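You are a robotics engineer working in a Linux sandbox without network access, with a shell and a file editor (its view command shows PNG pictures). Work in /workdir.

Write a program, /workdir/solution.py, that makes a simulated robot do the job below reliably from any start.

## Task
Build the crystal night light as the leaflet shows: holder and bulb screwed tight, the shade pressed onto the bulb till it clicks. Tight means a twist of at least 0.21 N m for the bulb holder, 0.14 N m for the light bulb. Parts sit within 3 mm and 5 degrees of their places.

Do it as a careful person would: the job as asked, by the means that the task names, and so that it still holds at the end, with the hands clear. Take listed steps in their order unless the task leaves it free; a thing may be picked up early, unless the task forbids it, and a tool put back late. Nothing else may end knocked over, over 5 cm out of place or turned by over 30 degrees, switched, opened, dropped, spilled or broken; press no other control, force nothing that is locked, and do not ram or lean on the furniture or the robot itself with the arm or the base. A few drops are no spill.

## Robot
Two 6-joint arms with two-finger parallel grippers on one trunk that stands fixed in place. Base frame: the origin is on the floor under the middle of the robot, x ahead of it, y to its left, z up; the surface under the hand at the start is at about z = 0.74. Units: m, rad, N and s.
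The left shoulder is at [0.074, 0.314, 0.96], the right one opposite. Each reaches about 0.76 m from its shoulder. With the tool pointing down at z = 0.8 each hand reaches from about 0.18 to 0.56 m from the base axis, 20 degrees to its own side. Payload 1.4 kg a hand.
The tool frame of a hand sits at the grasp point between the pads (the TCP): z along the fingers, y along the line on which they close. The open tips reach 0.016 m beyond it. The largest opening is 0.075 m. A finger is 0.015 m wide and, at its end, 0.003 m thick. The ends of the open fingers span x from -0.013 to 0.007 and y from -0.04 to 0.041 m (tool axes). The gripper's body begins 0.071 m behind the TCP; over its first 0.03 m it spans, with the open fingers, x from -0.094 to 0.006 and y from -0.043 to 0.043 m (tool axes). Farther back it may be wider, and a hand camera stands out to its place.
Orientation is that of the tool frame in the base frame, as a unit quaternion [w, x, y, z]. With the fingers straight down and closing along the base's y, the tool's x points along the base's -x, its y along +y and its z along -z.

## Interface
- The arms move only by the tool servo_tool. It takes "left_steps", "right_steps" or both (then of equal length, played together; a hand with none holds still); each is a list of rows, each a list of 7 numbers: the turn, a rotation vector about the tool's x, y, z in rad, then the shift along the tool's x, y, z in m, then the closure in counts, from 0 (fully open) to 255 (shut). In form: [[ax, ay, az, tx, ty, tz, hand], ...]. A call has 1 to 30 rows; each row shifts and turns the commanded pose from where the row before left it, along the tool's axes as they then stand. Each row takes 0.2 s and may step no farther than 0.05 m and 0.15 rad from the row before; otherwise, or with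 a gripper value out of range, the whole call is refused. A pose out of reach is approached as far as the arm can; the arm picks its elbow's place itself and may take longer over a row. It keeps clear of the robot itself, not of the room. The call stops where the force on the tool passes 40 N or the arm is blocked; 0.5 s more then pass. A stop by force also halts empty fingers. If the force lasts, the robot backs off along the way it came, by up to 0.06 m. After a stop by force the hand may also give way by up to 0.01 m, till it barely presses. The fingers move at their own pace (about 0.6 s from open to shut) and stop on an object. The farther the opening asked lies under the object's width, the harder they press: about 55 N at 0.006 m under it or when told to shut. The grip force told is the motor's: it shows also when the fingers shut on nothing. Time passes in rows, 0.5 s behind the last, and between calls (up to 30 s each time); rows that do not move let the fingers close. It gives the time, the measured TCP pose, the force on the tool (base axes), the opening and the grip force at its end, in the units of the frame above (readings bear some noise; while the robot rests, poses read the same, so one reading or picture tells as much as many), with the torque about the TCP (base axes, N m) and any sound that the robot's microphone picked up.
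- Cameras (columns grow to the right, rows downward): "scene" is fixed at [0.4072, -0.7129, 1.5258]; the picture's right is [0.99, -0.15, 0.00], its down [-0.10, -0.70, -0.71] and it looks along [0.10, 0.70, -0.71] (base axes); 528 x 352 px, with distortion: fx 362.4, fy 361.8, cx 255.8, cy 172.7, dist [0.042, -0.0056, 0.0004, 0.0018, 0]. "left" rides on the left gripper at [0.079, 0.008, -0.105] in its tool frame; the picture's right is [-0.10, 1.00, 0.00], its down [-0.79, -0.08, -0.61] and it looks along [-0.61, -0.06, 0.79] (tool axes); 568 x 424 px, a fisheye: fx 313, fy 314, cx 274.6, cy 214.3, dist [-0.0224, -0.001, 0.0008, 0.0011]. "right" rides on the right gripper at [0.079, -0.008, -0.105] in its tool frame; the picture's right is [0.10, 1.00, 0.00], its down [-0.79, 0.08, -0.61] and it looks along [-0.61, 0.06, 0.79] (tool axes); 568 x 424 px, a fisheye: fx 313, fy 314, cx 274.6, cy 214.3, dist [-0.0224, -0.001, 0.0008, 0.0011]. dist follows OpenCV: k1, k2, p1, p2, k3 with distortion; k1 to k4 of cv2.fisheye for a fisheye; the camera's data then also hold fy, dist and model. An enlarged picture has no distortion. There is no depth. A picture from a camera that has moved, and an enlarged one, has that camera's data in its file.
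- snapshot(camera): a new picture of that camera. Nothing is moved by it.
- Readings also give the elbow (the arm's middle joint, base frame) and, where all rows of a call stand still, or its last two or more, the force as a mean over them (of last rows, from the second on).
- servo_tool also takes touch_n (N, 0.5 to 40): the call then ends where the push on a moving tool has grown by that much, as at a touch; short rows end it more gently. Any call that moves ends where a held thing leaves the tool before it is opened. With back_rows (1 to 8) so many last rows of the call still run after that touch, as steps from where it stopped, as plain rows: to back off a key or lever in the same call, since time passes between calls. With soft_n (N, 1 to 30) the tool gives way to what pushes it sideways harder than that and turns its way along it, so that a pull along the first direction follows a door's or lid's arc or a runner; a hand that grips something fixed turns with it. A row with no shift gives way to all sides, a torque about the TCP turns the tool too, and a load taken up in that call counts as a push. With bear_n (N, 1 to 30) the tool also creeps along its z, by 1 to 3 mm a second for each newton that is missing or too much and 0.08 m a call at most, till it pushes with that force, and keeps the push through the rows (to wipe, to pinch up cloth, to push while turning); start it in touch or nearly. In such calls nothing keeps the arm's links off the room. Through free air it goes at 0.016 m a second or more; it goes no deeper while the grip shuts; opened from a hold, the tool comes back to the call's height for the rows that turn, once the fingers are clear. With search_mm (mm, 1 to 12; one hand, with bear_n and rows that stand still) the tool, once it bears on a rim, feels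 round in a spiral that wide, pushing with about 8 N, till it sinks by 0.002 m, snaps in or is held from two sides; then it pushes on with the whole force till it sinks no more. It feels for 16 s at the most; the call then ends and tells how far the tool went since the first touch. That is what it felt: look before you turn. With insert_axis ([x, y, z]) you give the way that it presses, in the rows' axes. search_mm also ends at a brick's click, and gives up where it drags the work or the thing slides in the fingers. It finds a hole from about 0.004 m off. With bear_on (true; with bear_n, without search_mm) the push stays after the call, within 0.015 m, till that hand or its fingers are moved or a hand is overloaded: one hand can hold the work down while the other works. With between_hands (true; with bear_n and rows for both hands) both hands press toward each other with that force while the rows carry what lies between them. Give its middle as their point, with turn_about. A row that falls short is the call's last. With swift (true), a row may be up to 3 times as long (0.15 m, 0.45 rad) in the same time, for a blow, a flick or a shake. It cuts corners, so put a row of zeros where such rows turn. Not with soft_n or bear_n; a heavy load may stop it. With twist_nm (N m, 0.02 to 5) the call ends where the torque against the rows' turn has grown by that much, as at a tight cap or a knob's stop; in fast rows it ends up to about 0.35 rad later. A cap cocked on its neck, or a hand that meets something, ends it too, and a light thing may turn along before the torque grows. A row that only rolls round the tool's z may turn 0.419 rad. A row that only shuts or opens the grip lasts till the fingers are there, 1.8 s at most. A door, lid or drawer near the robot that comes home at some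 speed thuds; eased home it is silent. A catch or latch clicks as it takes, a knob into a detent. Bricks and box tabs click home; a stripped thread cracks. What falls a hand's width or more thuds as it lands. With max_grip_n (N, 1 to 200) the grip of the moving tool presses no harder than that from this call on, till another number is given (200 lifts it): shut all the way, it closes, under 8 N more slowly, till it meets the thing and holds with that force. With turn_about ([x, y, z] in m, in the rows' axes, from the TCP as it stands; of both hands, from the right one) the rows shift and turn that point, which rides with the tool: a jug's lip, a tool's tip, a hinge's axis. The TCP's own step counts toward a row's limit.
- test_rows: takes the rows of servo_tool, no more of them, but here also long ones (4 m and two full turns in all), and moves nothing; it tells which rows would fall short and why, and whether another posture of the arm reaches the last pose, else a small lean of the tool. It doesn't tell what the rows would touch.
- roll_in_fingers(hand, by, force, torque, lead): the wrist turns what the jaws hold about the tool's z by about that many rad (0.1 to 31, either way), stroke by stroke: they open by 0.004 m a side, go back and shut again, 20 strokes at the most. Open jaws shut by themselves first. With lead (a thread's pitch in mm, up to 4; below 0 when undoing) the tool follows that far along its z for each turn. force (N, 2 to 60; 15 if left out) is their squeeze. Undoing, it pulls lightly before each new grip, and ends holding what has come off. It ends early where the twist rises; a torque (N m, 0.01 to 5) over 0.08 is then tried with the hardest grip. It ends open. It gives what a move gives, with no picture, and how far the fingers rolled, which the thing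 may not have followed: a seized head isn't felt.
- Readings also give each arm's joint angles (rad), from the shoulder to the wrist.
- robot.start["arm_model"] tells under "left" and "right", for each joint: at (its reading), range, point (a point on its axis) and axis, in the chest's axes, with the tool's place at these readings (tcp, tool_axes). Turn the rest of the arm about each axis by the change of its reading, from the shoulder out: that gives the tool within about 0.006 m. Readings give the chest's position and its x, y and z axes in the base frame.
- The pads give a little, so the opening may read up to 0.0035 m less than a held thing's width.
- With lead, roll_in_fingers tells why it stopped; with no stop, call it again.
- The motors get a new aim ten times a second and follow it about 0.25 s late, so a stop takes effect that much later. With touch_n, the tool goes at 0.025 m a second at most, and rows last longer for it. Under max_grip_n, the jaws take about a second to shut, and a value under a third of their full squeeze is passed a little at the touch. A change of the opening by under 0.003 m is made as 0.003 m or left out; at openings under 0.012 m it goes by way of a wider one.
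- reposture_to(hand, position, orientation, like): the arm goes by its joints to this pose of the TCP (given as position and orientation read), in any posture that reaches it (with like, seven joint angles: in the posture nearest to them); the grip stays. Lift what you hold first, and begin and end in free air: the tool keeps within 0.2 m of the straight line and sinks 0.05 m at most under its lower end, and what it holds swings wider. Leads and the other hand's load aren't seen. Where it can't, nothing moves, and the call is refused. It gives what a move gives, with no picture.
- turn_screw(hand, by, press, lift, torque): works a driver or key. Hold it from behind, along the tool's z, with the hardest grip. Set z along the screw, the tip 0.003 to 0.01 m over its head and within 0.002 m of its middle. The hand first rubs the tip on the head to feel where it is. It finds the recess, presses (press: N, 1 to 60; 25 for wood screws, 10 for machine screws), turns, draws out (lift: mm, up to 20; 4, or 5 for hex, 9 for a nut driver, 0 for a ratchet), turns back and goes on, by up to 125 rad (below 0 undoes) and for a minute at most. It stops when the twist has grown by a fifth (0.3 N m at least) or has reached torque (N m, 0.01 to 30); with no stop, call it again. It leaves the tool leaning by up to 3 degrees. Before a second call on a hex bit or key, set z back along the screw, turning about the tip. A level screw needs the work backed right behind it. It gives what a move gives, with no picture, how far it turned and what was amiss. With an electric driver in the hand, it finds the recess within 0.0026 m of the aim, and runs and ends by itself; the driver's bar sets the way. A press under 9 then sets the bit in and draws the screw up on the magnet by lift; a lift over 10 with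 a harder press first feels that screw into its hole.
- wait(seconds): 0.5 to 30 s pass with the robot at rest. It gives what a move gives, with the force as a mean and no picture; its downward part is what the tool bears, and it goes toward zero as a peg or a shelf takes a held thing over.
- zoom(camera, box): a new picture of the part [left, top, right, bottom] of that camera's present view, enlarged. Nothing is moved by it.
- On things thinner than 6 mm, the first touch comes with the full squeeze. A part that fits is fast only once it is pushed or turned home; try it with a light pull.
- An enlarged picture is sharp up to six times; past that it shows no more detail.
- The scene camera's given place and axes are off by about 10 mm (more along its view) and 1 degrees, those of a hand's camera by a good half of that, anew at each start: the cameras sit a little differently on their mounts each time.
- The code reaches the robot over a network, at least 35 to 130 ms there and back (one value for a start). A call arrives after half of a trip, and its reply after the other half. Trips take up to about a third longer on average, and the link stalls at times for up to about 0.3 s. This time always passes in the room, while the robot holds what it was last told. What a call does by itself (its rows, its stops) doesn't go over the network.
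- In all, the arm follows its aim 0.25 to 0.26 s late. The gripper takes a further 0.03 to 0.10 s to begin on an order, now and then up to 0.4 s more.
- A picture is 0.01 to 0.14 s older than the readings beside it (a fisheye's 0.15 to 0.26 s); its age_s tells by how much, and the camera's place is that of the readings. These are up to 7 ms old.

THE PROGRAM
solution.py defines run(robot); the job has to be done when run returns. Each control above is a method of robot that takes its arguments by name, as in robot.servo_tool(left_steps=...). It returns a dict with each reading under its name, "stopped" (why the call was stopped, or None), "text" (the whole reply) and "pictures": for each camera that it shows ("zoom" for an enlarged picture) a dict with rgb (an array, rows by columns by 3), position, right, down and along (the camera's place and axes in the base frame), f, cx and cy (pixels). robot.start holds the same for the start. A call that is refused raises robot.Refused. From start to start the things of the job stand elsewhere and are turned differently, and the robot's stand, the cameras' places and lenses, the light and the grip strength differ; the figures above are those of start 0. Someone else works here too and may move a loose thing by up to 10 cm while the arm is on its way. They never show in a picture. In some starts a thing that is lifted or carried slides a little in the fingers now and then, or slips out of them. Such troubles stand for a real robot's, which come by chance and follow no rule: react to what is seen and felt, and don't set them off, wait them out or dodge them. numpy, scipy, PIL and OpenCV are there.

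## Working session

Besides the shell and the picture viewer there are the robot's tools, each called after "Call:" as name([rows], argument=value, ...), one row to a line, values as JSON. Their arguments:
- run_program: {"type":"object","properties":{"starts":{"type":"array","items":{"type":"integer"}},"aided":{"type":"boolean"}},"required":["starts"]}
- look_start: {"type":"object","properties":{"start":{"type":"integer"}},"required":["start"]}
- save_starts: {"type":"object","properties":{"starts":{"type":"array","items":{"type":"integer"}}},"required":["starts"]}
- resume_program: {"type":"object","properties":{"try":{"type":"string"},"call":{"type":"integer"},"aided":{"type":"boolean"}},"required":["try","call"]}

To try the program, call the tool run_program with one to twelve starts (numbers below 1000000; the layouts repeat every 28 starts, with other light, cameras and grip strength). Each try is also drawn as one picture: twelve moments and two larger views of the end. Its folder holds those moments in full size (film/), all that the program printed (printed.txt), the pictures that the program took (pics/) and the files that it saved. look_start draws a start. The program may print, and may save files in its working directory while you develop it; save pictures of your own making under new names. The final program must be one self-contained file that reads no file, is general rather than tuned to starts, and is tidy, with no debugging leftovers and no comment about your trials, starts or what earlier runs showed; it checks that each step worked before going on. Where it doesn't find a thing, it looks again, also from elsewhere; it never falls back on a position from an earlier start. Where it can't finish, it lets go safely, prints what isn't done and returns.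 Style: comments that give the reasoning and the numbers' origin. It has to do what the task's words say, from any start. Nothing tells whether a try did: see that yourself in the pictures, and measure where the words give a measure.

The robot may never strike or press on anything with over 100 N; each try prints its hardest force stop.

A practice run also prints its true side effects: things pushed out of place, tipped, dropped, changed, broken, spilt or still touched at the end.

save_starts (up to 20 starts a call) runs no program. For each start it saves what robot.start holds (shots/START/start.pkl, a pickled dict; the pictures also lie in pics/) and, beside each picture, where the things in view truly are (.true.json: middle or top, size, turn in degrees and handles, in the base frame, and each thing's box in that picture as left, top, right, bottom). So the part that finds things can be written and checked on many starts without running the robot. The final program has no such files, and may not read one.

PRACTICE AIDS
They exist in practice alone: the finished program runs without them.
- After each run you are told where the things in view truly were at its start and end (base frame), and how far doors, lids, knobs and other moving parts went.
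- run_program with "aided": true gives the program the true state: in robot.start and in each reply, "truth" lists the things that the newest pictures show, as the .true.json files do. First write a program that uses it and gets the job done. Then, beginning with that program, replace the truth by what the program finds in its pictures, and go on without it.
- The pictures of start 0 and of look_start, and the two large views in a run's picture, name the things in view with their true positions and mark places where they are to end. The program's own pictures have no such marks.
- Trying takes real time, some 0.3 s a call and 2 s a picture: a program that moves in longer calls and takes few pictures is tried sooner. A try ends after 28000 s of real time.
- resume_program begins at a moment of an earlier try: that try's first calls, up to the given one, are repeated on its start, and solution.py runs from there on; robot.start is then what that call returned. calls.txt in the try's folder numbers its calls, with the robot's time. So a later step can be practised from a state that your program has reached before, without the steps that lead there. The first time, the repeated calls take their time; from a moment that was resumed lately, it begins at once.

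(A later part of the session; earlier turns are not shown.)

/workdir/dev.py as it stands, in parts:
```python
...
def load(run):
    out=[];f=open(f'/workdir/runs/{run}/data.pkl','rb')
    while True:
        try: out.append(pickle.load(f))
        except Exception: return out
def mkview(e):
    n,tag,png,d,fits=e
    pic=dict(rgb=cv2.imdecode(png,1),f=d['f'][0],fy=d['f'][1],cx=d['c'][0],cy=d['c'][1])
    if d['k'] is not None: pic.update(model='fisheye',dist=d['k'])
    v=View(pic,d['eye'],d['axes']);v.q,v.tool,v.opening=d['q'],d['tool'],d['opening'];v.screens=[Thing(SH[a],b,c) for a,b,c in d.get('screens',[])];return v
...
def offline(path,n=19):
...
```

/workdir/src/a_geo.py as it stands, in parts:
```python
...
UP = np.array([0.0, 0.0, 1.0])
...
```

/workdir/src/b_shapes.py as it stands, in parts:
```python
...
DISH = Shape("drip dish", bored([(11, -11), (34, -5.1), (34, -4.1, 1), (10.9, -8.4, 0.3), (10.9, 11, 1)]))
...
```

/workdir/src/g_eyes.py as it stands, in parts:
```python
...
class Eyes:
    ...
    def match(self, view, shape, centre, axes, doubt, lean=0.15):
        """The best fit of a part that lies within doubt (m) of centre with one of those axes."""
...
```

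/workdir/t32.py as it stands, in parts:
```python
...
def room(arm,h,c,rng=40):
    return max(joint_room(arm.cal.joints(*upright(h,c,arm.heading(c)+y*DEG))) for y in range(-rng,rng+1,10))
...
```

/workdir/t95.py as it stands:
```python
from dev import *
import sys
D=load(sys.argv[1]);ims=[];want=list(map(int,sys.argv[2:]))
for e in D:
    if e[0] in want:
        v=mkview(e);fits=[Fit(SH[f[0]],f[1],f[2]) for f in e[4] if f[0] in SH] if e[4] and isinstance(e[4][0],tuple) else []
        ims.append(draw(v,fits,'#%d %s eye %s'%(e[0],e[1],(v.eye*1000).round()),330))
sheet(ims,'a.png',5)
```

Call:
run_program(starts=[402,406,407,408,409,410,411,412,413,415,416,419], aided=true)

```text
start 402: the program ran to its end; ended at 1059 s after 722 calls; force stops 0; side effects: none; picture: runs/058_start402/film.png
truly, at the start (base frame, m): night light foot middle [0.409, -0.141, 0.838], turned -23.0 degrees; bronze collar middle [0.556, 0.257, 0.754], turned 80.0 degrees; large crystal ball middle [0.335, 0.447, 0.761], turned 161.0 degrees; brass bead middle [0.452, 0.098, 0.754], turned 104.0 degrees; small crystal ball middle [0.536, 0.376, 0.756], turned -12.0 degrees; drip dish middle [0.313, 0.204, 0.752], turned -69.0 degrees; candle sleeve middle [0.434, 0.224, 0.767], turned 102.0 degrees; bulb holder middle [0.331, -0.446, 0.763], turned 122.0 degrees; light bulb middle [0.382, -0.365, 0.764], turned -34.0 degrees; small lampshade middle [0.497, -0.439, 0.795], turned -51.0 degrees; crystal ball board middle [0.473, 0.193, 0.749], turned -86.0 degrees; lampshade board middle [0.452, -0.371, 0.751], turned -99.0 degrees; night light leaflet middle [0.744, 0.03, 0.873], turned -90.0 degrees; folded blue t-shirt middle [0.465, -0.81, 0.771],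 turned -89.0 degrees
truly, at the end (base frame, m): night light foot middle [0.36, -0.095, 0.838], turned -19.0 degrees; bronze collar middle [0.36, -0.095, 0.77], turned 50.0 degrees; large crystal ball middle [0.36, -0.095, 0.797], turned 79.0 degrees; brass bead middle [0.36, -0.095, 0.824], turned 80.0 degrees; small crystal ball middle [0.36, -0.095, 0.846], turned -76.0 degrees; drip dish middle [0.36, -0.095, 0.874], turned -172.0 degrees; candle sleeve middle [0.361, -0.095, 0.904], turned 54.0 degrees; bulb holder middle [0.36, -0.095, 0.942], turned -154.0 degrees; small lampshade middle [0.36, -0.095, 1.006], turned 38.0 degrees; lampshade board middle [0.452, -0.371, 0.751], turned -99.0 degrees; crystal ball board middle [0.473, 0.193, 0.749], turned -86.0 degrees; folded blue t-shirt middle [0.465, -0.81, 0.771], turned -89.0 degrees

start 406: the program ran to its end; ended at 1011 s after 683 calls; force stops 0; side effects: none; picture: runs/058_start406/film.png
truly, at the start (base frame, m): night light foot middle [0.508, -0.002, 0.838], turned -106.0 degrees; bronze collar middle [0.281, 0.356, 0.751], turned -6.0 degrees; large crystal ball middle [0.468, 0.169, 0.769], turned -55.0 degrees; brass bead middle [0.388, 0.186, 0.754], turned -4.0 degrees; small crystal ball middle [0.538, 0.325, 0.764], turned 21.0 degrees; drip dish middle [0.441, 0.362, 0.759], turned -137.0 degrees; candle sleeve middle [0.318, 0.132, 0.767], turned 172.0 degrees; bulb holder middle [0.323, -0.374, 0.763], turned 48.0 degrees; light bulb middle [0.363, -0.205, 0.764], turned 160.0 degrees; small lampshade middle [0.515, -0.212, 0.795], turned -12.0 degrees; crystal ball board middle [0.428, 0.249, 0.749], turned -81.0 degrees; lampshade board middle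 [0.401, -0.266, 0.751], turned -85.0 degrees; folded blue t-shirt middle [0.415, -0.76, 0.771], turned -89.0 degrees; folded blue t-shirt middle [0.425, -0.755, 0.75], turned -91.0 degrees
truly, at the end (base frame, m): night light foot middle [0.402, -0.064, 0.838], turned -119.0 degrees; bronze collar middle [0.402, -0.064, 0.77], turned -168.0 degrees; large crystal ball middle [0.402, -0.064, 0.797], turned -108.0 degrees; brass bead middle [0.402, -0.065, 0.824], turned -49.0 degrees; small crystal ball middle [0.402, -0.064, 0.846], turned -43.0 degrees; drip dish middle [0.403, -0.064, 0.874], turned 144.0 degrees; candle sleeve middle [0.403, -0.064, 0.904], turned 160.0 degrees; bulb holder middle [0.402, -0.064, 0.942], turned 165.0 degrees; light bulb middle [0.402, -0.064, 0.98], turned 155.0 degrees; small lampshade middle [0.402, -0.064, 1.006], turned -48.0 degrees; lampshade board middle [0.401, -0.266, 0.751], turned -85.0 degrees; crystal ball board middle [0.428, 0.249, 0.749], turned -81.0 degrees; folded blue t-shirt middle [0.415, -0.76, 0.771], turned -89.0 degrees; folded blue t-shirt middle [0.425, -0.755, 0.75], turned -91.0 degrees

start 407: the program ran to its end; ended at 1115 s after 707 calls; force stops 0; side effects: none; picture: runs/058_start407/film.png
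truly, at the start (base frame, m): night light foot middle [0.56, -0.061, 0.838], turned 53.0 degrees; bronze collar middle [0.468, 0.182, 0.754], turned -134.0 degrees; large crystal ball middle [0.554, 0.227, 0.769], turned -175.0 degrees; brass bead middle [0.48, 0.329, 0.75], turned -32.0 degrees; small crystal ball middle [0.538, 0.132, 0.764], turned -84.0 degrees; drip dish middle [0.404, 0.259, 0.759], turned 0.0 degrees; candle sleeve middle [0.397, 0.361, 0.759], turned 0.0 degrees; bulb holder middle [0.511, -0.228, 0.763], turned -75.0 degrees; light bulb middle [0.402, -0.22, 0.756], turned 47.0 degrees; small lampshade middle [0.491, -0.368, 0.795], turned -121.0 degrees; crystal ball board middle [0.445, 0.197, 0.749], turned -84.0 degrees; lampshade board middle [0.476, -0.356, 0.751], turned -76.0 degrees; folded blue t-shirt middle [0.465, -0.76, 0.771], turned -89.0 degrees; folded blue t-shirt middle [0.475, -0.756, 0.75], turned -91.0 degrees
truly, at the end (base frame, m): night light foot middle [0.322, -0.053, 0.838], turned 56.0 degrees; bronze collar middle [0.322, -0.053, 0.77], turned 164.0 degrees; candle sleeve middle [0.322, -0.053, 0.904], turned -72.0 degrees; bulb holder middle [0.322, -0.053, 0.942], turned -154.0 degrees; small lampshade middle [0.322, -0.053, 1.006], turned -44.0 degrees; lampshade board middle [0.476, -0.356, 0.751], turned -76.0 degrees; crystal ball board middle [0.445, 0.197, 0.749], turned -84.0 degrees; folded blue t-shirt middle [0.465, -0.76, 0.771], turned -89.0 degrees; folded blue t-shirt middle [0.475, -0.756, 0.75], turned -91.0 degrees

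start 408: the program ran to its end; ended at 1139 s after 750 calls; force stops 0; side effects: none; picture: runs/058_start408/film.png
truly, at the start (base frame, m): night light foot middle [0.427, 0.009, 0.838], turned 61.0 degrees; bronze collar middle [0.321, 0.252, 0.754], turned -124.0 degrees; large crystal ball middle [0.482, 0.272, 0.769], turned 61.0 degrees; brass bead middle [0.495, 0.424, 0.751], turned 56.0 degrees; small crystal ball middle [0.426, 0.159, 0.756], turned 108.0 degrees; drip dish middle [0.215, 0.414, 0.752], turned 3.0 degrees; candle sleeve middle [0.327, 0.438, 0.751], turned -176.0 degrees; bulb holder middle [0.247, -0.28, 0.763], turned -6.0 degrees; light bulb middle [0.232, -0.078, 0.756], turned -68.0 degrees; small lampshade middle [0.438, -0.291, 0.795], turned 123.0 degrees; crystal ball board middle [0.379, 0.29, 0.749], turned -83.0 degrees; lampshade board middle [0.366, -0.28, 0.751], turned -101.0 degrees; folded blue t-shirt middle [0.365, -0.71, 0.771], turned -89.0 degrees; folded blue t-shirt middle [0.375, -0.705, 0.75], turned -91.0 degrees
truly, at the end (base frame, m): night light foot middle [0.377, -0.03, 0.838], turned 57.0 degrees; bronze collar middle [0.378, -0.03, 0.77], turned -126.0 degrees; large crystal ball middle [0.378, -0.03, 0.797], turned 13.0 degrees; brass bead middle [0.378, -0.03, 0.824], turned -35.0 degrees; small crystal ball middle [0.378, -0.03, 0.846], turned 129.0 degrees; drip dish middle [0.378, -0.03, 0.874], turned 26.0 degrees; candle sleeve middle [0.378, -0.03, 0.904], turned 142.0 degrees; bulb holder middle [0.377, -0.03, 0.942], turned -168.0 degrees; light bulb middle [0.377, -0.03, 0.98], turned -47.0 degrees; small lampshade middle [0.377, -0.03, 1.006], turned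 112.0 degrees; crystal ball board middle [0.379, 0.29, 0.749], turned -83.0 degrees; lampshade board middle [0.366, -0.28, 0.751], turned -101.0 degrees; folded blue t-shirt middle [0.365, -0.71, 0.771], turned -89.0 degrees; folded blue t-shirt middle [0.375, -0.705, 0.75], turned -91.0 degrees

start 409: the program ran to its end; ended at 1166 s after 784 calls; force stops 0; side effects: none; picture: runs/058_start409/film.png
truly, at the start (base frame, m): night light foot middle [0.522, -0.067, 0.838], turned -17.0 degrees; bronze collar middle [0.416, 0.308, 0.754], turned 64.0 degrees; large crystal ball middle [0.338, 0.29, 0.769], turned -30.0 degrees; brass bead middle [0.312, 0.204, 0.751], turned -144.0 degrees; small crystal ball middle [0.674, 0.178, 0.758], turned -101.0 degrees; drip dish middle [0.4, 0.207, 0.759], turned -77.0 degrees; candle sleeve middle [0.346, 0.105, 0.767], turned -95.0 degrees; bulb holder middle [0.308, -0.265, 0.763], turned 8.0 degrees; light bulb middle [0.401, -0.465, 0.764], turned -112.0 degrees; small lampshade middle [0.543, -0.249, 0.792], turned 168.0 degrees; crystal ball board middle [0.449, 0.218, 0.749], turned -77.0 degrees; lampshade board middle [0.436, -0.373, 0.751], turned -84.0 degrees
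truly, at the end (base frame, m): night light foot middle [0.394, -0.048, 0.838], turned -7.0 degrees; bronze collar middle [0.394, -0.048, 0.77], turned 27.0 degrees; large crystal ball middle [0.394, -0.047, 0.797], turned -81.0 degrees; brass bead middle [0.394, -0.048, 0.824], turned -156.0 degrees; small crystal ball middle [0.394, -0.048, 0.846], turned -96.0 degrees; drip dish middle [0.394, -0.048, 0.874], turned -110.0 degrees; candle sleeve middle [0.394, -0.048, 0.904], turned -105.0 degrees; bulb holder middle [0.394, -0.048, 0.942], turned -173.0 degrees; light bulb middle [0.394, -0.048, 0.98], turned 160.0 degrees; small lampshade middle [0.394, -0.048, 1.006], turned -144.0 degrees; lampshade board middle [0.436, -0.373, 0.751], turned -84.0 degrees; crystal ball board middle [0.449, 0.219, 0.749], turned -78.0 degrees

start 410: the program ran to its end; ended at 641 s after 470 calls; force stops 0; side effects: none; picture: runs/058_start410/film.png
truly, at the start (base frame, m): night light foot middle [0.305, -0.028, 0.838], turned -168.0 degrees; bronze collar middle [0.262, 0.353, 0.754], turned -73.0 degrees; large crystal ball middle [0.555, 0.294, 0.761], turned 37.0 degrees; brass bead middle [0.372, 0.223, 0.754], turned 32.0 degrees; small crystal ball middle [0.407, 0.329, 0.764], turned -160.0 degrees; drip dish middle [0.26, 0.243, 0.759], turned -164.0 degrees; candle sleeve middle [0.345, 0.324, 0.767], turned -73.0 degrees; bulb holder middle [0.392, -0.39, 0.763], turned 60.0 degrees; light bulb middle [0.335, -0.484, 0.756], turned -93.0 degrees; small lampshade middle [0.392, -0.238, 0.795], turned 46.0 degrees; crystal ball board middle [0.35, 0.231, 0.749], turned -96.0 degrees; lampshade board middle [0.361, -0.294,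 0.751], turned -66.0 degrees; folded blue t-shirt middle [0.365, -0.76, 0.771], turned -89.0 degrees; folded blue t-shirt middle [0.375, -0.755, 0.75], turned -91.0 degrees
truly, at the end (base frame, m): night light foot middle [0.293, -0.008, 0.838], turned -161.0 degrees; bronze collar middle [0.293, -0.008, 0.77], turned -82.0 degrees; large crystal ball middle [0.293, -0.008, 0.797], turned -37.0 degrees; brass bead middle [0.294, -0.009, 0.824], turned -19.0 degrees; small crystal ball middle [0.293, -0.009, 0.846], turned 101.0 degrees; drip dish middle [0.293, -0.009, 0.874], turned -148.0 degrees; candle sleeve middle [0.293, -0.009, 0.904], turned -139.0 degrees; bulb holder middle [0.293, -0.008, 0.947], turned -173.0 degrees; light bulb middle [0.335, -0.484, 0.756], turned -93.0 degrees; small lampshade middle [0.392, -0.238, 0.795], turned 46.0 degrees; lampshade board middle [0.361, -0.294, 0.751], turned -66.0 degrees; crystal ball board middle [0.35, 0.231, 0.749], turned -96.0 degrees; folded blue t-shirt middle [0.365, -0.76, 0.771], turned -89.0 degrees; folded blue t-shirt middle [0.375, -0.755, 0.75], turned -91.0 degrees
Stopped, because the night light foot is not where it was. Not done: screw the bulb holder tight; screw the light bulb tight; press the shade on.

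start 411: the program ran to its end; ended at 1067 s after 706 calls; force stops 0; side effects: none; picture: runs/058_start411/film.png
truly, at the start (base frame, m): night light foot middle [0.42, 0.024, 0.838], turned 45.0 degrees; bronze collar middle [0.533, 0.413, 0.751], turned -98.0 degrees; large crystal ball middle [0.284, 0.37, 0.769], turned 177.0 degrees; brass bead middle [0.428, 0.474, 0.746], turned -15.0 degrees; small crystal ball middle [0.501, 0.273, 0.764], turned 1.0 degrees; drip dish middle [0.385, 0.339, 0.759], turned -121.0 degrees; candle sleeve middle [0.413, 0.226, 0.767], turned 69.0 degrees; bulb holder middle [0.449, -0.145, 0.763], turned -100.0 degrees; light bulb middle [0.289, -0.176, 0.764], turned -59.0 degrees; small lampshade middle [0.434, -0.317, 0.795], turned -70.0 degrees; crystal ball board middle [0.405, 0.309, 0.749], turned -83.0 degrees; lampshade board middle [0.389, -0.208, 0.751], turned -96.0 degrees
truly, at the end (base frame, m): night light foot middle [0.349, -0.001, 0.838], turned 34.0 degrees; bronze collar middle [0.349, -0.001, 0.77], turned -158.0 degrees; large crystal ball middle [0.348, -0.001, 0.797], turned 174.0 degrees; brass bead middle [0.348, -0.001, 0.824], turned -90.0 degrees; small crystal ball middle [0.348, -0.001, 0.846], turned -52.0 degrees; drip dish middle [0.349, -0.001, 0.874], turned 177.0 degrees; candle sleeve middle [0.348, -0.001, 0.904], turned 32.0 degrees; bulb holder middle [0.349, -0.001, 0.942], turned -148.0 degrees; light bulb middle [0.349, -0.001, 0.98], turned 174.0 degrees; small lampshade middle [0.349, -0.001, 1.006], turned 21.0 degrees; crystal ball board middle [0.405, 0.309, 0.749], turned -83.0 degrees; folded blue t-shirt middle [0.415, -0.66, 0.771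], turned -89.0 degrees; folded blue t-shirt middle [0.425, -0.655, 0.75], turned -91.0 degrees; lampshade board middle [0.389, -0.208, 0.751], turned -96.0 degrees

start 412: the program ran to its end; ended at 1107 s after 705 calls; force stops 0; side effects: none; picture: runs/058_start412/film.png
truly, at the start (base frame, m): night light foot middle [0.63, 0.0, 0.838], turned -114.0 degrees; bronze collar middle [0.446, 0.378, 0.753], turned -157.0 degrees; large crystal ball middle [0.526, 0.369, 0.769], turned 14.0 degrees; brass bead middle [0.567, 0.123, 0.751], turned -160.0 degrees; small crystal ball middle [0.458, 0.173, 0.764], turned -45.0 degrees; drip dish middle [0.37, 0.253, 0.755], turned 15.0 degrees; candle sleeve middle [0.536, 0.221, 0.767], turned 42.0 degrees; bulb holder middle [0.387, -0.237, 0.763], turned 49.0 degrees; light bulb middle [0.581, -0.297, 0.764], turned -55.0 degrees; small lampshade middle [0.393, -0.437, 0.793], turned -8.0 degrees; crystal ball board middle [0.515, 0.252, 0.749], turned -93.0 degrees; lampshade board middle [0.505, -0.333, 0.751], turned -97.0 degrees
truly, at the end (base frame, m): night light foot middle [0.398, -0.06, 0.838], turned -118.0 degrees; bronze collar middle [0.398, -0.061, 0.77], turned 81.0 degrees; large crystal ball middle [0.398, -0.06, 0.797], turned -50.0 degrees; brass bead middle [0.398, -0.06, 0.824], turned -130.0 degrees; small crystal ball middle [0.398, -0.06, 0.846], turned -78.0 degrees; drip dish middle [0.398, -0.061, 0.874], turned -68.0 degrees; candle sleeve middle [0.398, -0.06, 0.904], turned -3.0 degrees; bulb holder middle [0.398, -0.06, 0.942], turned -172.0 degrees; light bulb middle [0.398, -0.06, 0.98], turned 150.0 degrees; small lampshade middle [0.398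, -0.06, 1.006], turned 88.0 degrees; lampshade board middle [0.505, -0.333, 0.751], turned -97.0 degrees; crystal ball board middle [0.514, 0.252, 0.749], turned -93.0 degrees; folded blue t-shirt middle [0.515, -0.76, 0.771], turned -89.0 degrees

start 413: the program ran to its end; ended at 1057 s after 721 calls; force stops 0; side effects: none; picture: runs/058_start413/film.png
truly, at the start (base frame, m): night light foot middle [0.453, -0.082, 0.838], turned 48.0 degrees; bronze collar middle [0.435, 0.141, 0.754], turned 24.0 degrees; large crystal ball middle [0.675, 0.303, 0.761], turned 70.0 degrees; brass bead middle [0.259, 0.375, 0.746], turned -48.0 degrees; small crystal ball middle [0.546, 0.182, 0.757], turned -179.0 degrees; drip dish middle [0.266, 0.221, 0.758], turned -131.0 degrees; candle sleeve middle [0.418, 0.296, 0.767], turned 140.0 degrees; bulb holder middle [0.364, -0.282, 0.763], turned -7.0 degrees; light bulb middle [0.273, -0.218, 0.764], turned -177.0 degrees; small lampshade middle [0.477, -0.307, 0.795], turned -1.0 degrees; lampshade board middle [0.37, -0.31, 0.751], turned -93.0 degrees; crystal ball board middle [0.4, 0.24, 0.749], turned -90.0 degrees
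truly, at the end (base frame, m): night light foot middle [0.396, -0.045, 0.838], turned 61.0 degrees; bronze collar middle [0.397, -0.045, 0.77], turned -28.0 degrees; large crystal ball middle [0.396, -0.045, 0.797], turned -3.0 degrees; drip dish middle [0.397, -0.045, 0.874], turned 112.0 degrees; candle sleeve middle [0.397, -0.045, 0.904], turned 89.0 degrees; bulb holder middle [0.396, -0.045, 0.942], turned 9.0 degrees; light bulb middle [0.396, -0.045, 0.98], turned 164.0 degrees; small lampshade middle [0.396, -0.045, 1.006], turned 80.0 degrees; lampshade board middle [0.37, -0.31, 0.751], turned -94.0 degrees; crystal ball board middle [0.4, 0.24, 0.749], turned -90.0 degrees; folded blue t-shirt middle [0.415, -0.76, 0.771], turned -89.0 degrees; folded blue t-shirt middle [0.425, -0.755, 0.75], turned -91.0 degrees

start 415: the program ran to its end; ended at 1096 s after 743 calls; force stops 0; side effects: none; picture: runs/058_start415/film.png
truly, at the start (base frame, m): night light foot middle [0.431, 0.065, 0.838], turned 23.0 degrees; bronze collar middle [0.455, 0.376, 0.753], turned 156.0 degrees; large crystal ball middle [0.156, 0.522, 0.763], turned 149.0 degrees; brass bead middle [0.387, 0.209, 0.754], turned -59.0 degrees; small crystal ball middle [0.463, 0.256, 0.764], turned -135.0 degrees; drip dish middle [0.206, 0.292, 0.759], turned 86.0 degrees; candle sleeve middle [0.425, 0.426, 0.767], turned 103.0 degrees; bulb holder middle [0.446, -0.102, 0.763], turned -67.0 degrees; light bulb middle [0.356, -0.316, 0.761], turned 177.0 degrees; small lampshade middle [0.299, -0.131, 0.795], turned 169.0 degrees; crystal ball board middle [0.331, 0.313, 0.749], turned -79.0 degrees; lampshade board middle [0.346, -0.194, 0.751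], turned -83.0 degrees
truly, at the end (base frame, m): night light foot middle [0.338, 0.025, 0.838], turned 16.0 degrees; bronze collar middle [0.338, 0.025, 0.77], turned 91.0 degrees; large crystal ball middle [0.338, 0.025, 0.797], turned -67.0 degrees; brass bead middle [0.338, 0.025, 0.824], turned -103.0 degrees; small crystal ball middle [0.339, 0.025, 0.846], turned 173.0 degrees; drip dish middle [0.338, 0.025, 0.874], turned 77.0 degrees; candle sleeve middle [0.338, 0.025, 0.904], turned 29.0 degrees; bulb holder middle [0.338, 0.025, 0.942], turned -152.0 degrees; small lampshade middle [0.338, 0.025, 1.006], turned 103.0 degrees; crystal ball board middle [0.331, 0.313, 0.749], turned -79.0 degrees; folded blue t-shirt middle [0.365, -0.66, 0.771], turned -89.0 degrees; folded blue t-shirt middle [0.375, -0.655, 0.75], turned -91.0 degrees; lampshade board middle [0.346, -0.194, 0.751], turned -83.0 degrees

start 416: the program ran to its end; ended at 1122 s after 725 calls; force stops 0; side effects: none; picture: runs/058_start416/film.png
truly, at the start (base frame, m): night light foot middle [0.519, 0.029, 0.838], turned -114.0 degrees; bronze collar middle [0.256, 0.335, 0.746], turned 93.0 degrees; large crystal ball middle [0.539, 0.227, 0.769], turned 76.0 degrees; brass bead middle [0.421, 0.392, 0.754], turned -126.0 degrees; small crystal ball middle [0.536, 0.346, 0.764], turned -23.0 degrees; drip dish middle [0.368, 0.307, 0.759], turned -91.0 degrees; candle sleeve middle [0.545, 0.291, 0.767], turned 167.0 degrees; bulb holder middle [0.341, -0.295, 0.763], turned -84.0 degrees; light bulb middle [0.35, -0.211, 0.764], turned -72.0 degrees; small lampshade middle [0.519, -0.284, 0.795], turned 119.0 degrees; crystal ball board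 middle [0.418, 0.306, 0.749], turned -91.0 degrees; lampshade board middle [0.426, -0.318, 0.751], turned -86.0 degrees
truly, at the end (base frame, m): night light foot middle [0.403, -0.058, 0.838], turned -116.0 degrees; bronze collar middle [0.404, -0.058, 0.77], turned 116.0 degrees; large crystal ball middle [0.403, -0.057, 0.797], turned 18.0 degrees; brass bead middle [0.404, -0.058, 0.824], turned 176.0 degrees; small crystal ball middle [0.404, -0.058, 0.846], turned -41.0 degrees; drip dish middle [0.403, -0.058, 0.874], turned -144.0 degrees; candle sleeve middle [0.404, -0.058, 0.904], turned 108.0 degrees; bulb holder middle [0.403, -0.058, 0.942], turned -137.0 degrees; light bulb middle [0.403, -0.058, 0.98], turned 162.0 degrees; small lampshade middle [0.403, -0.058, 1.006], turned -168.0 degrees; crystal ball board middle [0.418, 0.306, 0.749], turned -91.0 degrees; lampshade board middle [0.433, -0.318, 0.751], turned -86.0 degrees; folded blue t-shirt middle [0.415, -0.71, 0.771], turned -89.0 degrees; folded blue t-shirt middle [0.425, -0.706, 0.75], turned -91.0 degrees

start 419: the program ran to its end; ended at 1096 s after 716 calls; force stops 0; side effects: none; picture: runs/058_start419/film.png
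truly, at the start (base frame, m): night light foot middle [0.507, -0.059, 0.838], turned -149.0 degrees; bronze collar middle [0.469, 0.355, 0.754], turned 75.0 degrees; large crystal ball middle [0.581, 0.158, 0.769], turned 154.0 degrees; brass bead middle [0.398, 0.139, 0.754], turned 24.0 degrees; small crystal ball middle [0.441, 0.252, 0.764], turned -120.0 degrees; drip dish middle [0.361, 0.298, 0.759], turned -83.0 degrees; candle sleeve middle [0.537, 0.354, 0.767], turned -156.0 degrees; bulb holder middle [0.485, -0.37, 0.763], turned -80.0 degrees; light bulb middle [0.425, -0.382, 0.762], turned 166.0 degrees; small lampshade middle [0.542, -0.229, 0.795], turned -175.0 degrees; crystal ball board middle [0.463, 0.244, 0.749], turned -96.0 degrees; lampshade board middle [0.483, -0.277, 0.751], turned -89.0 degrees; folded blue t-shirt middle [0.515, -0.759, 0.771], turned -89.0 degrees
truly, at the end (base frame, m): night light foot middle [0.397, -0.062, 0.838], turned -147.0 degrees; bronze collar middle [0.397, -0.062, 0.77], turned -9.0 degrees; large crystal ball middle [0.397, -0.062, 0.797], turned 111.0 degrees; brass bead middle [0.397, -0.062, 0.824], turned 20.0 degrees; small crystal ball middle [0.397, -0.062, 0.846], turned -161.0 degrees; drip dish middle [0.397, -0.062, 0.874], turned -101.0 degrees; candle sleeve middle [0.396, -0.062, 0.904], turned 109.0 degrees; bulb holder middle [0.397, -0.062, 0.942], turned -132.0 degrees; light bulb middle [0.397, -0.062, 0.98], turned 167.0 degrees; small lampshade middle [0.397, -0.062, 1.006], turned -104.0 degrees; lampshade board middle [0.483, -0.277, 0.751], turned -89.0 degrees; crystal ball board middle [0.462, 0.244, 0.749], turned -96.0 degrees; folded blue t-shirt middle [0.515,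 -0.759, 0.771], turned -89.0 degrees; folded blue t-shirt middle [0.525, -0.755, 0.75], turned -91.0 degrees
```

```bash
cd /workdir; for d in runs/058_start*; do echo "== $d"; grep -h "TROUBLE\|SET ASIDE\|UNEXP" $d/log.txt | cut -c1-110 | head -20; done; awk '/STEP 7/{f=1} f' runs/058_start410/log.txt | cut -c1-150 | sed -n 14,75p
```

```text
== runs/058_start402
134 TROUBLE the bronze collar is not where it was
144 TROUBLE the bronze collar is not where it was
== runs/058_start406
== runs/058_start407
117 TROUBLE the night light foot is not where it was
== runs/058_start408
== runs/058_start409
== runs/058_start410
488 TROUBLE the bulb holder has not gone onto its thread
516 TROUBLE the night light foot is not where it was
539 TROUBLE the night light foot is not where it was
563 TROUBLE the night light foot is not where it was
585 TROUBLE the night light foot is not where it was
608 TROUBLE the night light foot is not where it was
631 TROUBLE the night light foot is not where it was
== runs/058_start411
== runs/058_start412
== runs/058_start413
== runs/058_start415
== runs/058_start416
== runs/058_start419
139 TROUBLE the bronze collar is not where it was
468 TROUBLE the candle sleeve has not gone onto the rod
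476 #118 holder 0.86/0.95 hold [-0.  0.  0.] 0.04826 [ 1.5 -0.1  4.5] 69.99 -0.03083
476 #119 sleeve 0.80/0.88 measure [3.9 8.4 6.4] 0.1275
480 #120 holder 0.85/0.95 hold [ 0.  0. -0.] 0.02869 [ 1.5 -0.1  4.5] 69.98 -0.002867
480 #121 sleeve 0.82/0.90 measure [-0.7 -0.1  0. ] 0.377
486   on [0.  4.7 5.8]
486    TRUTH t foot [294  -7 839] t1 y-160; holder [295  -4 954] t1 y-102;
488 TROUBLE the bulb holder has not gone onto its thread
488 set_on 69.98 86.14 16.14
490 #122 holder 0.86/0.95 hold [-0.   0.  -0.1] 1.29 [ 1.5 -0.1  4.4] 71.25 -0.2253
490 #123 sleeve 0.78/0.79 measure [ 1.2  0.1 -0.5] 0.4242
492 #124 holder 0.85/0.95 hold [ 0.  0. -0.] 0.03475 [ 1.5 -0.1  4.4] 71.29 -0.2246
492 #125 sleeve 0.82/0.79 measure [-0.6 -0.4  0.4] 0.2924
499   on [-0.8 -0.3  1.5]
499    TRUTH t foot [294  -9 838] t0 y-160; holder [294  -9 948] t0 y-103;
499 #126 holder 0.81/0.95 hold [ 0.1 -0.   0.1] 0.7158 [ 1.6 -0.2  4.5] 70.74 0.2428
503   turned [ 1.2 -0.   0.6]
506    TRUTH t foot [293  -8 838] t0 y-161; holder [293  -8 947] t0 y-173;
506 #127 holder 0.71/1.00 on lamp [1.  0.7 9.1] 0.018
516 #128 p dish 0.34/0.78 measure [ 11.9  10.7 -19.3] 4.523
516 TROUBLE the night light foot is not where it was
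522 LOCATE night light foot
533 #129 t foot 0.73/0.59 new [282.3 -11.8 741.2] 1.698 1.173 0.8099 0.48
533    TRUTH t foot [293  -8 838] t0 y-161;
539 #131 p dish 0.29/0.76 measure [-11.8   6.1 -16.6] 4.829
539 TROUBLE the night light foot is not where it was
545 LOCATE night light foot
556 #132 t foot 0.74/0.59 new [282.3 -12.1 741.2] 1.723 1.191 0.7963 0.48
556    TRUTH t foot [293  -8 838] t0 y-161;
563 #134 p dish 0.30/0.78 measure [ 15.    7.6 -17.6] 2.854
563 TROUBLE the night light foot is not where it was
568 LOCATE night light foot
579 #135 t foot 0.74/0.59 new [282.3 -12.5 740.9] 1.736 0.8703 0.795 0.48
579    TRUTH t foot [293  -8 838] t0 y-161;
585 #137 p dish 0.31/0.68 measure [ 5.6 -5.5 -8.6] 3.532
585 TROUBLE the night light foot is not where it was
591 LOCATE night light foot
602 #138 t foot 0.74/0.59 new [282.  -12.1 741. ] 1.631 1.027 0.7828 0.48
602    TRUTH t foot [293  -8 838] t0 y-161;
608 #140 p dish 0.29/0.71 measure [ 13.8  -6.2 -12.7] 2.67
608 TROUBLE the night light foot is not where it was
614 LOCATE night light foot
625 #141 t foot 0.73/0.58 new [283.1 -11.4 740.5] 1.715 0.5159 0.7914 0.48
625    TRUTH t foot [293  -8 838] t0 y-161;
631 #143 p dish 0.31/0.76 measure [ 15.7   4.7 -18.2] 4.095
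631 TROUBLE the night light foot is not where it was
641 END ['t foot', 'collar', 'l ball', 's bead', 'l ball', 'p dish', 'sleeve', 'holder'] cpu 72
```

```bash
cd /workdir && python3 t95.py 058_start410 127 128 131 134 137 140 143 129; grep -n "on lamp" runs/058_start410/log.txt | cut -c1-100; sed -n 160,180p src/ga_map.py; grep -n "def shift_lamp" -A10 src/g_eyes.py
```

```text
49:134 #44 collar 0.50/0.60 on lamp [ 6.5 -0.3 -8.1] 0.018
50:134 #45 t foot 0.68/0.84 on lamp [  8.9 -10.3  -9.9] 0.025
51:134 #46 collar 0.79/0.51 on lamp [0.2 2.4 1.2] 0.005
79:191 #58 l ball 0.75/1.00 on lamp [ 1.2 -1.7 -9.7] 0.018
109:264 #71 s bead 0.75/0.89 on lamp [  9.9 -13.4  -4. ] 0.018
137:317 #83 l ball 0.78/0.78 on lamp [  9.7 -12.3  -3.3] 0.018
168:375 #97 p dish 0.77/0.97 on lamp [ 2.  -6.1  2. ] 0.018
199:438 #111 sleeve 0.73/0.92 on lamp [ 2.6 -3.2  3.4] 0.018
230:506 #127 holder 0.71/1.00 on lamp [1.  0.7 9.1] 0.018
        super().__init__(robot)
        self.views = {}  # each arm's pictures from its lookouts

    def knows(self, shape):
        return shape in self.room.things and self.room.things[shape].score > 0

    def identify(self, view, shape, centre, doubt, step):
        """The best fit of a part near that place, whichever way it rests."""
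        if shape is FOOT:  # it carries along what is on its rod
            view.screens = [Thing(s, centre + HEIGHTS[s] * UP, UP) for s in self.lamp[1:]]
        return self.match(view, shape, centre, tilted(LOOKS[shape].tilts, step), doubt, 0.05 if shape is FOOT else 0.2)

    def study(self, view, shape, centre, doubt, step):
        """The same in an enlarged picture, where a part can also be told when it rests askew on something."""
        fit = self.identify(view, shape, centre, doubt, step)
        if 0.3 < fit.score < 0.68 and shape is not FOOT and shape not in BALLS:
            axes = [swing(UP, end) @ axis for end in (fit.axis, -fit.axis) for axis in tilted((8, 16, 24), 8)]
            askew = self.match(view, shape, fit.centre, axes, 0.008)
            if askew.score > 0.68:  # with so many poses to choose from, likenesses fit with up to 0.65
                return askew
        return fit
23:    def shift_lamp(self, point):
24-        """Notes that the lamp's axis runs through that point."""
25-        for shape in self.lamp:
26-            thing = self.room.things[shape]
27-            thing.centre = np.r_[point[:2], thing.centre[2]]
28-
29-    def find_fingertips(self, arm):
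30-        """Tells the calibration in which directions the camera sees the ends of its own fingers."""
31-        found = []
32-        for sign in (-1, 1):
33-            corner = Fingertip.CORNER + [0, sign * arm.opening / 2, 0]
```

View /workdir/v/a.png

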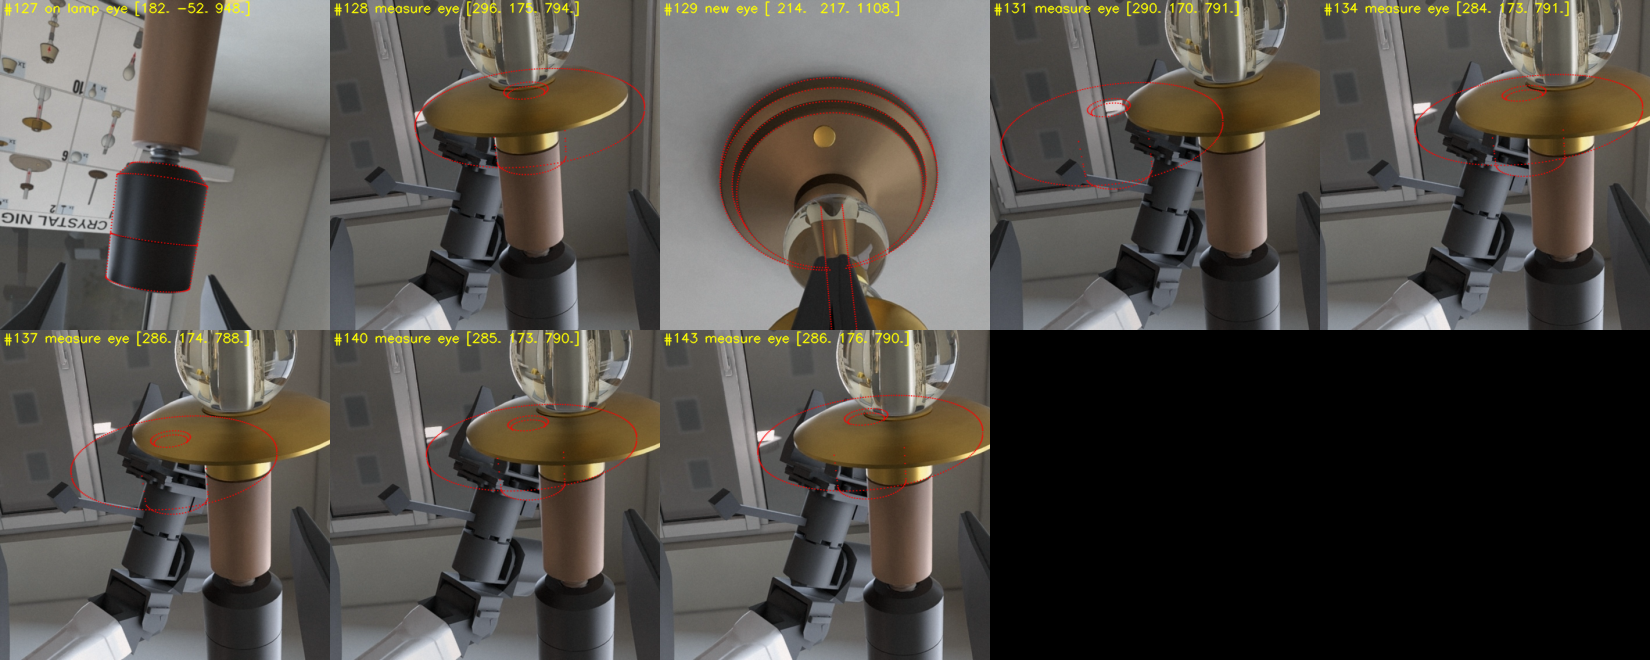

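```bash
cd /workdir && cat > t98.py <<'EOF'
from dev import *
j=offline('058_start410/state7');D={e[0]:e for e in load('058_start410')}
print(j.room.things[DISH].centre*1000, j.left.cal.x, j.left.cal.shift*1000,len(j.left.cal.sightings))
for n in (128,131,134):
    e=D[n];v=mkview(e);c=j.room.things[DISH].centre
    for doubt in (0.025,0.04):
        t=time.time();f=j.match(v,DISH,c,[UP],doubt,0.03);print(n,doubt,f.score,f.shown,f.centre*1000,time.time()-t)
EOF
python3 t98.py; sed -n 60,187p src/d_kin.py; sed -n 1,30p runs/058_start410/log.txt | cut -c1-150
```

```text
[292.2  -16.08 876.03] [-0.    0.01 -0.09  0.04 -0.02  0.02  0.    0.    0.    0.01  0.   -0.01 -0.01 -0.    0.01] [-16.     4.11 -18.  ] 47
128 0.025 0.38747015292372605 0.6364922206506365 [310.48 -31.8  865.45] 0.1321098804473877
128 0.04 0.3913773423028213 0.6344238975817923 [310.43 -31.61 865.4 ] 0.12212944030761719
131 0.025 0.38895756560032674 0.6548797736916548 [308.98 -28.83 862.67] 0.15019536018371582
131 0.04 0.383875650943162 0.6492220650636492 [309.31 -32.69 864.34] 0.17966508865356445
134 0.025 0.3589428038519968 0.7110157367668097 [301.4  -43.78 873.87] 0.1551222801208496
134 0.04 0.3555206074951853 0.7098150782361309 [301.39 -43.81 873.86] 0.15198254585266113
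def joint_room(q):
    """Distance to the nearest joint stop (rad); negative where a pose is out of reach."""
    return np.nan_to_num(np.minimum(q - JOINT_LOW, JOINT_HIGH - q).min(-1), nan=-1.0)


def attitude(yaw, lean):
    """Tool axes: the fingers lean from straight down toward the heading yaw, the camera under them."""
    return turn(UP * yaw) @ np.diag([-1.0, 1, -1]) @ turn([0, -lean, 0])


def friction_lag(q):
    """How far each joint trails its command (rad).  The lag grows with the weight on the joint."""
    tcp, rot, points = forward(q, "left")
    out = np.stack([np.cos(q[..., 0]), -np.sin(q[..., 0]), 0 * q[..., 0]], -1)
    hand = tcp - rot @ [0.044, 0, 0.1]
    shoulder = np.abs(np.sum((0.5 * hand + 0.5 * points[..., 2, :] - points[..., 1, :]) * out, -1))
    wrist = np.abs(np.sum((hand - points[..., 3, :]) * out, -1))
    one = np.ones_like(wrist)
    return np.stack([0.008 * one, 0.005 + 0.06 * shoulder, 0.016 * one, 0.010 + 0.16 * wrist,
                     0.013 * one, 0.012 * one], -1)


# Measured with the hand's camera against small steps of each joint (rad): half the play between
# a reading and its link, and how far a joint that breaks loose may miss its aim.
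PLAY = np.array([3.2, 1.2, 1.0, 1.2, 1.5, 1.0]) * 1e-3
JUMP = np.array([1.2, 3, 4, 4, 4, 2]) * 1e-3
# A joint pulls toward its command like a spring (N m/rad); one that trails by 0.24 rad counts as blocked.
STIFFNESS = np.array([80.0, 80, 80, 10, 10, 10])
MOST_LEAD = 0.225
# A joint that is asked to turn farther in a row falls behind, and still moves when the next picture is taken.
JOINT_STEP = np.array([0.12, 0.12, 0.12, 0.18, 0.18, 0.18])
# With the elbow straighter than this the cameras see the hand follow far more slowly than the readings tell.
STRAIGHT_ELBOW, STRAIGHT_ELBOW_STEP = 0.85, 0.016


# ----------------------------------------------------------------------------------------------
# Calibration.  The readings come from the motors, so each arm is modelled with an offset at each
# joint, a shift of its base and an error in its camera's mount (15 numbers).  They are fitted to
# everything the camera has seen: things that stand still, the table's level and the fingertips.
# ----------------------------------------------------------------------------------------------
class Mark:
    """Stands for a thing as long as it stays in one place, whose height is known within doubt (m)."""

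    def __init__(self, height, doubt):
        self.height, self.doubt = height, doubt


class Calibration:
    # Expected sizes of the errors, from the robot's description: 2 to 6 degrees and some
    # millimetres at the fingertips; 6 mm and 0.6 degrees at the camera.
    SPREAD = np.r_[np.array([1.0, 2, 2, 3.5, 3, 3]) * DEG, [0.008] * 3, [0.007] * 3, [0.7 * DEG] * 3]
    MIDDLE = np.array([0, 0.1, 1.9, 1.14, 1.57, 0])

    def __init__(self, side, mount_place, mount_axes):
        self.side, self.mount_place, self.mount_axes = side, mount_place, mount_axes
        self.set(np.zeros(15))
        self.sightings, self.plumbs, self.tips = [], [], []

    def set(self, x):
        self.x = x
        self.shift = x[6:9] + forward(self.MIDDLE, self.side)[0] - forward(self.MIDDLE + x[:6], self.side)[0]
        self.eye, self.axes = self.mount_place + x[9:12], turn(x[12:]) @ self.mount_axes

    def tool(self, q):
        p, rot, _ = forward(q + self.x[:6], self.side)
        return p + self.shift, rot

    def joints(self, p, rot):
        return inverse(p - self.shift, rot, self.side) - self.x[:6]

    def camera(self, q):
        p, rot = self.tool(q)
        return p + rot @ self.eye, rot @ self.axes

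    def readings(self, picture):
        """The joint readings behind a picture; its camera pose has more digits than they do."""
        rot = nearest_rotation(np.c_[picture["right"], picture["down"], picture["along"]]) @ self.mount_axes.T
        return inverse(picture["position"] - rot @ self.mount_place, rot, self.side, np.inf)

    def note(self, view, fit, mark):
        """Files a sighting of a thing that stands at the same place as long as it has this mark."""
        spread = np.linalg.inv(fit.info + np.diag([0.02 ** -2] * 3 + [0.1 ** -2] * 3))[:3, :3]
        d = fit.centre - view.eye
        # The joints' play leaves about 0.6 mm; an edge may lie 0.8 px off, which tells on the distance.
        far = 0.005 + 0.8 / (fit.shape.radius * view.scale(fit.centre))
        spread = spread + 0.0006 ** 2 * np.eye(3) + far ** 2 * np.outer(d, d)
        root = np.linalg.cholesky(np.linalg.inv(view.axes.T @ spread @ view.axes)).T
        self.sightings.append((view.q, view.axes.T @ d, root, mark))
        if fit.shape is FOOT:
            # The foot stands plumb, which tells how the camera is tilted.
            spread = np.linalg.inv(fit.info + np.diag([0.02 ** -2] * 3 + [0.1 ** -2] * 3))[3:, 3:]
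            t = np.cross(np.eye(3), fit.axis) @ view.axes
            root = np.linalg.cholesky(np.linalg.inv(t.T @ spread @ t + 0.006 ** 2 * np.eye(3))).T
            self.plumbs.append((view.q, view.axes.T @ fit.axis, root))

    def forget(self, mark):
        self.sightings = [row for row in self.sightings if row[3] is not mark]

    def solve(self):
        """Refits the model; gives the place of each mark."""
        def columns(rows, *shapes):
            return [np.array([row[i] for row in rows]).reshape(-1, *shape) for i, shape in enumerate(shapes)]

        marks = list(dict.fromkeys(row[3] for row in self.sightings))
        index = np.array([marks.index(row[3]) for row in self.sightings], int)
        height, doubt = columns([(m.height, m.doubt) for m in marks], (), ())
        q, seen, root = columns(self.sightings, (6,), (3,), (3, 3))
        plumb_q, plumb, plumb_root = columns(self.plumbs, (6,), (3,), (3, 3))
        tip, tip_ray = columns(self.tips, (3,), (3,))

        def misfit(x):
            self.set(x[:15])
            eye, axes = self.camera(q)
            places = x[15:].reshape(-1, 3)
            gap = np.einsum("nij,nj->ni", root, np.einsum("nji,nj->ni", axes, places[index] - eye) - seen)
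            lean = np.einsum("nij,nj->ni", plumb_root, self.camera(plumb_q)[1][:, 2] - plumb)
            fingers = (unit((tip - self.eye) @ self.axes) - tip_ray) / 0.002
            soft = np.r_[gap.ravel(), lean.ravel(), (places[:, 2] - height) / doubt]  # a misfit among these counts little
            return np.r_[soft / (1 + (soft / 2.5) ** 2) ** 0.25, fingers.ravel(), x[:15] / self.SPREAD]

        eye, axes = self.camera(q)
        guess = eye + np.einsum("nij,nj->ni", axes, seen)
        start = np.concatenate([self.x] + [np.median(guess[index == i], 0) for i in range(len(marks))])
        result = least_squares(misfit, start, x_scale=np.r_[self.SPREAD, [0.005] * 3 * len(marks)], max_nfev=40)
        self.set(result.x[:15])
        return dict(zip(marks, result.x[15:].reshape(-1, 3)))


0 ##### STEP 0 call 0 cpu 0
3 #0 gertip 0.95/1.00 tip [ 7.1 -0.6 -9.9]
3 #1 gertip 0.97/1.00 tip [ 5.8 -1.  -6.9]
5 #2 t foot 0.54/0.88 new [333.7 -22.1 743.8] 3.21 3.788 0.7919 0.48
5 #3 t bulb 0.83/1.00 new [ 344.7 -482.   760.3] 67.08 -1.645 0.6922 0.56
5 #4 holder 0.77/1.00 new [ 407.2 -390.8  768.8] 87.48 9.204 0.8128 0.56
9 #6 pshade 0.79/1.00 new [ 402.1 -236.   794.9] 1.277 2.512 0.7841 0.56
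14 #8 t foot 0.29/0.88 new [ 647.7 -230.8  763.5] 2.242 23.53 0.4362 0.5707
20 #10 pshade 0.34/1.00 new [ 687.9 -177.9  726.2] 103.2 -66.91 0.4736 0.8166
29 #13 pshade 0.89/1.00 new [ 396.  -239.5  801.2] 0.8375 9.263 0.8767 0.6
33 #15 pshade 0.25/1.00 new [ 669.4 -228.9  727.8] 103.9 -64.67 0.4273 0.916
33 #16 t foot 0.24/0.78 new [ 647.5 -230.7  759.8] 1.31 19.8 0.4317 0.5707
42 #18 gertip 0.95/1.00 tip [-6.9 -0.4  5. ]
42 #19 gertip 0.89/1.00 tip [-10.4  -1.5  12.4]
44 #20 p dish 0.87/1.00 new [244.7 247.4 758.3] 3.748 2.604 0.9097 0.56
44 #21 collar 0.88/1.00 new [250.4 357.8 753. ] 3.625 1.981 0.8801 0.56
44 #22 sleeve 0.87/1.00 new [332.7 325.5 760.5] 3.575 -2.971 0.9396 0.56
44 #23 s bead 0.82/1.00 new [358.7 223.3 740.7] 2.827 -9.785 0.7367 0.56
44 #24 l ball 0.76/1.00 new [395.3 329.1 753.4] 2.711 -7.499 0.7641 0.56
52 #27 l ball 0.76/1.00 new [553.6 301.5 753.3] 2.814 -12.09 0.8081 0.56
70 leaflet [715.  -89.9 852.8] -12
70 ##### STEP 1 call 67 cpu 26
86 #34 collar 0.89/1.00 inspect [16.6  5.1 -3.3] 0.6032 3.034
86   margin 0.1425 [0.89, 0.75] 0.6032
86 === grasp bronze collar left  2.622 (40, np.int64(5)) 40
86    TRUTH collar [262 353 754] t0 y-73;
86 opening 0.032
93 #35 collar 0.91/1.00 measure [ 0.3  6.1 -2.6] 0.6021
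95 #36 collar 0.93/1.00 measure [ 1.9  2.9 -3.1] 0.1881
98 #37 collar 0.94/1.00 measure [ 0.8  1.1 -1.5] 0.006723
```

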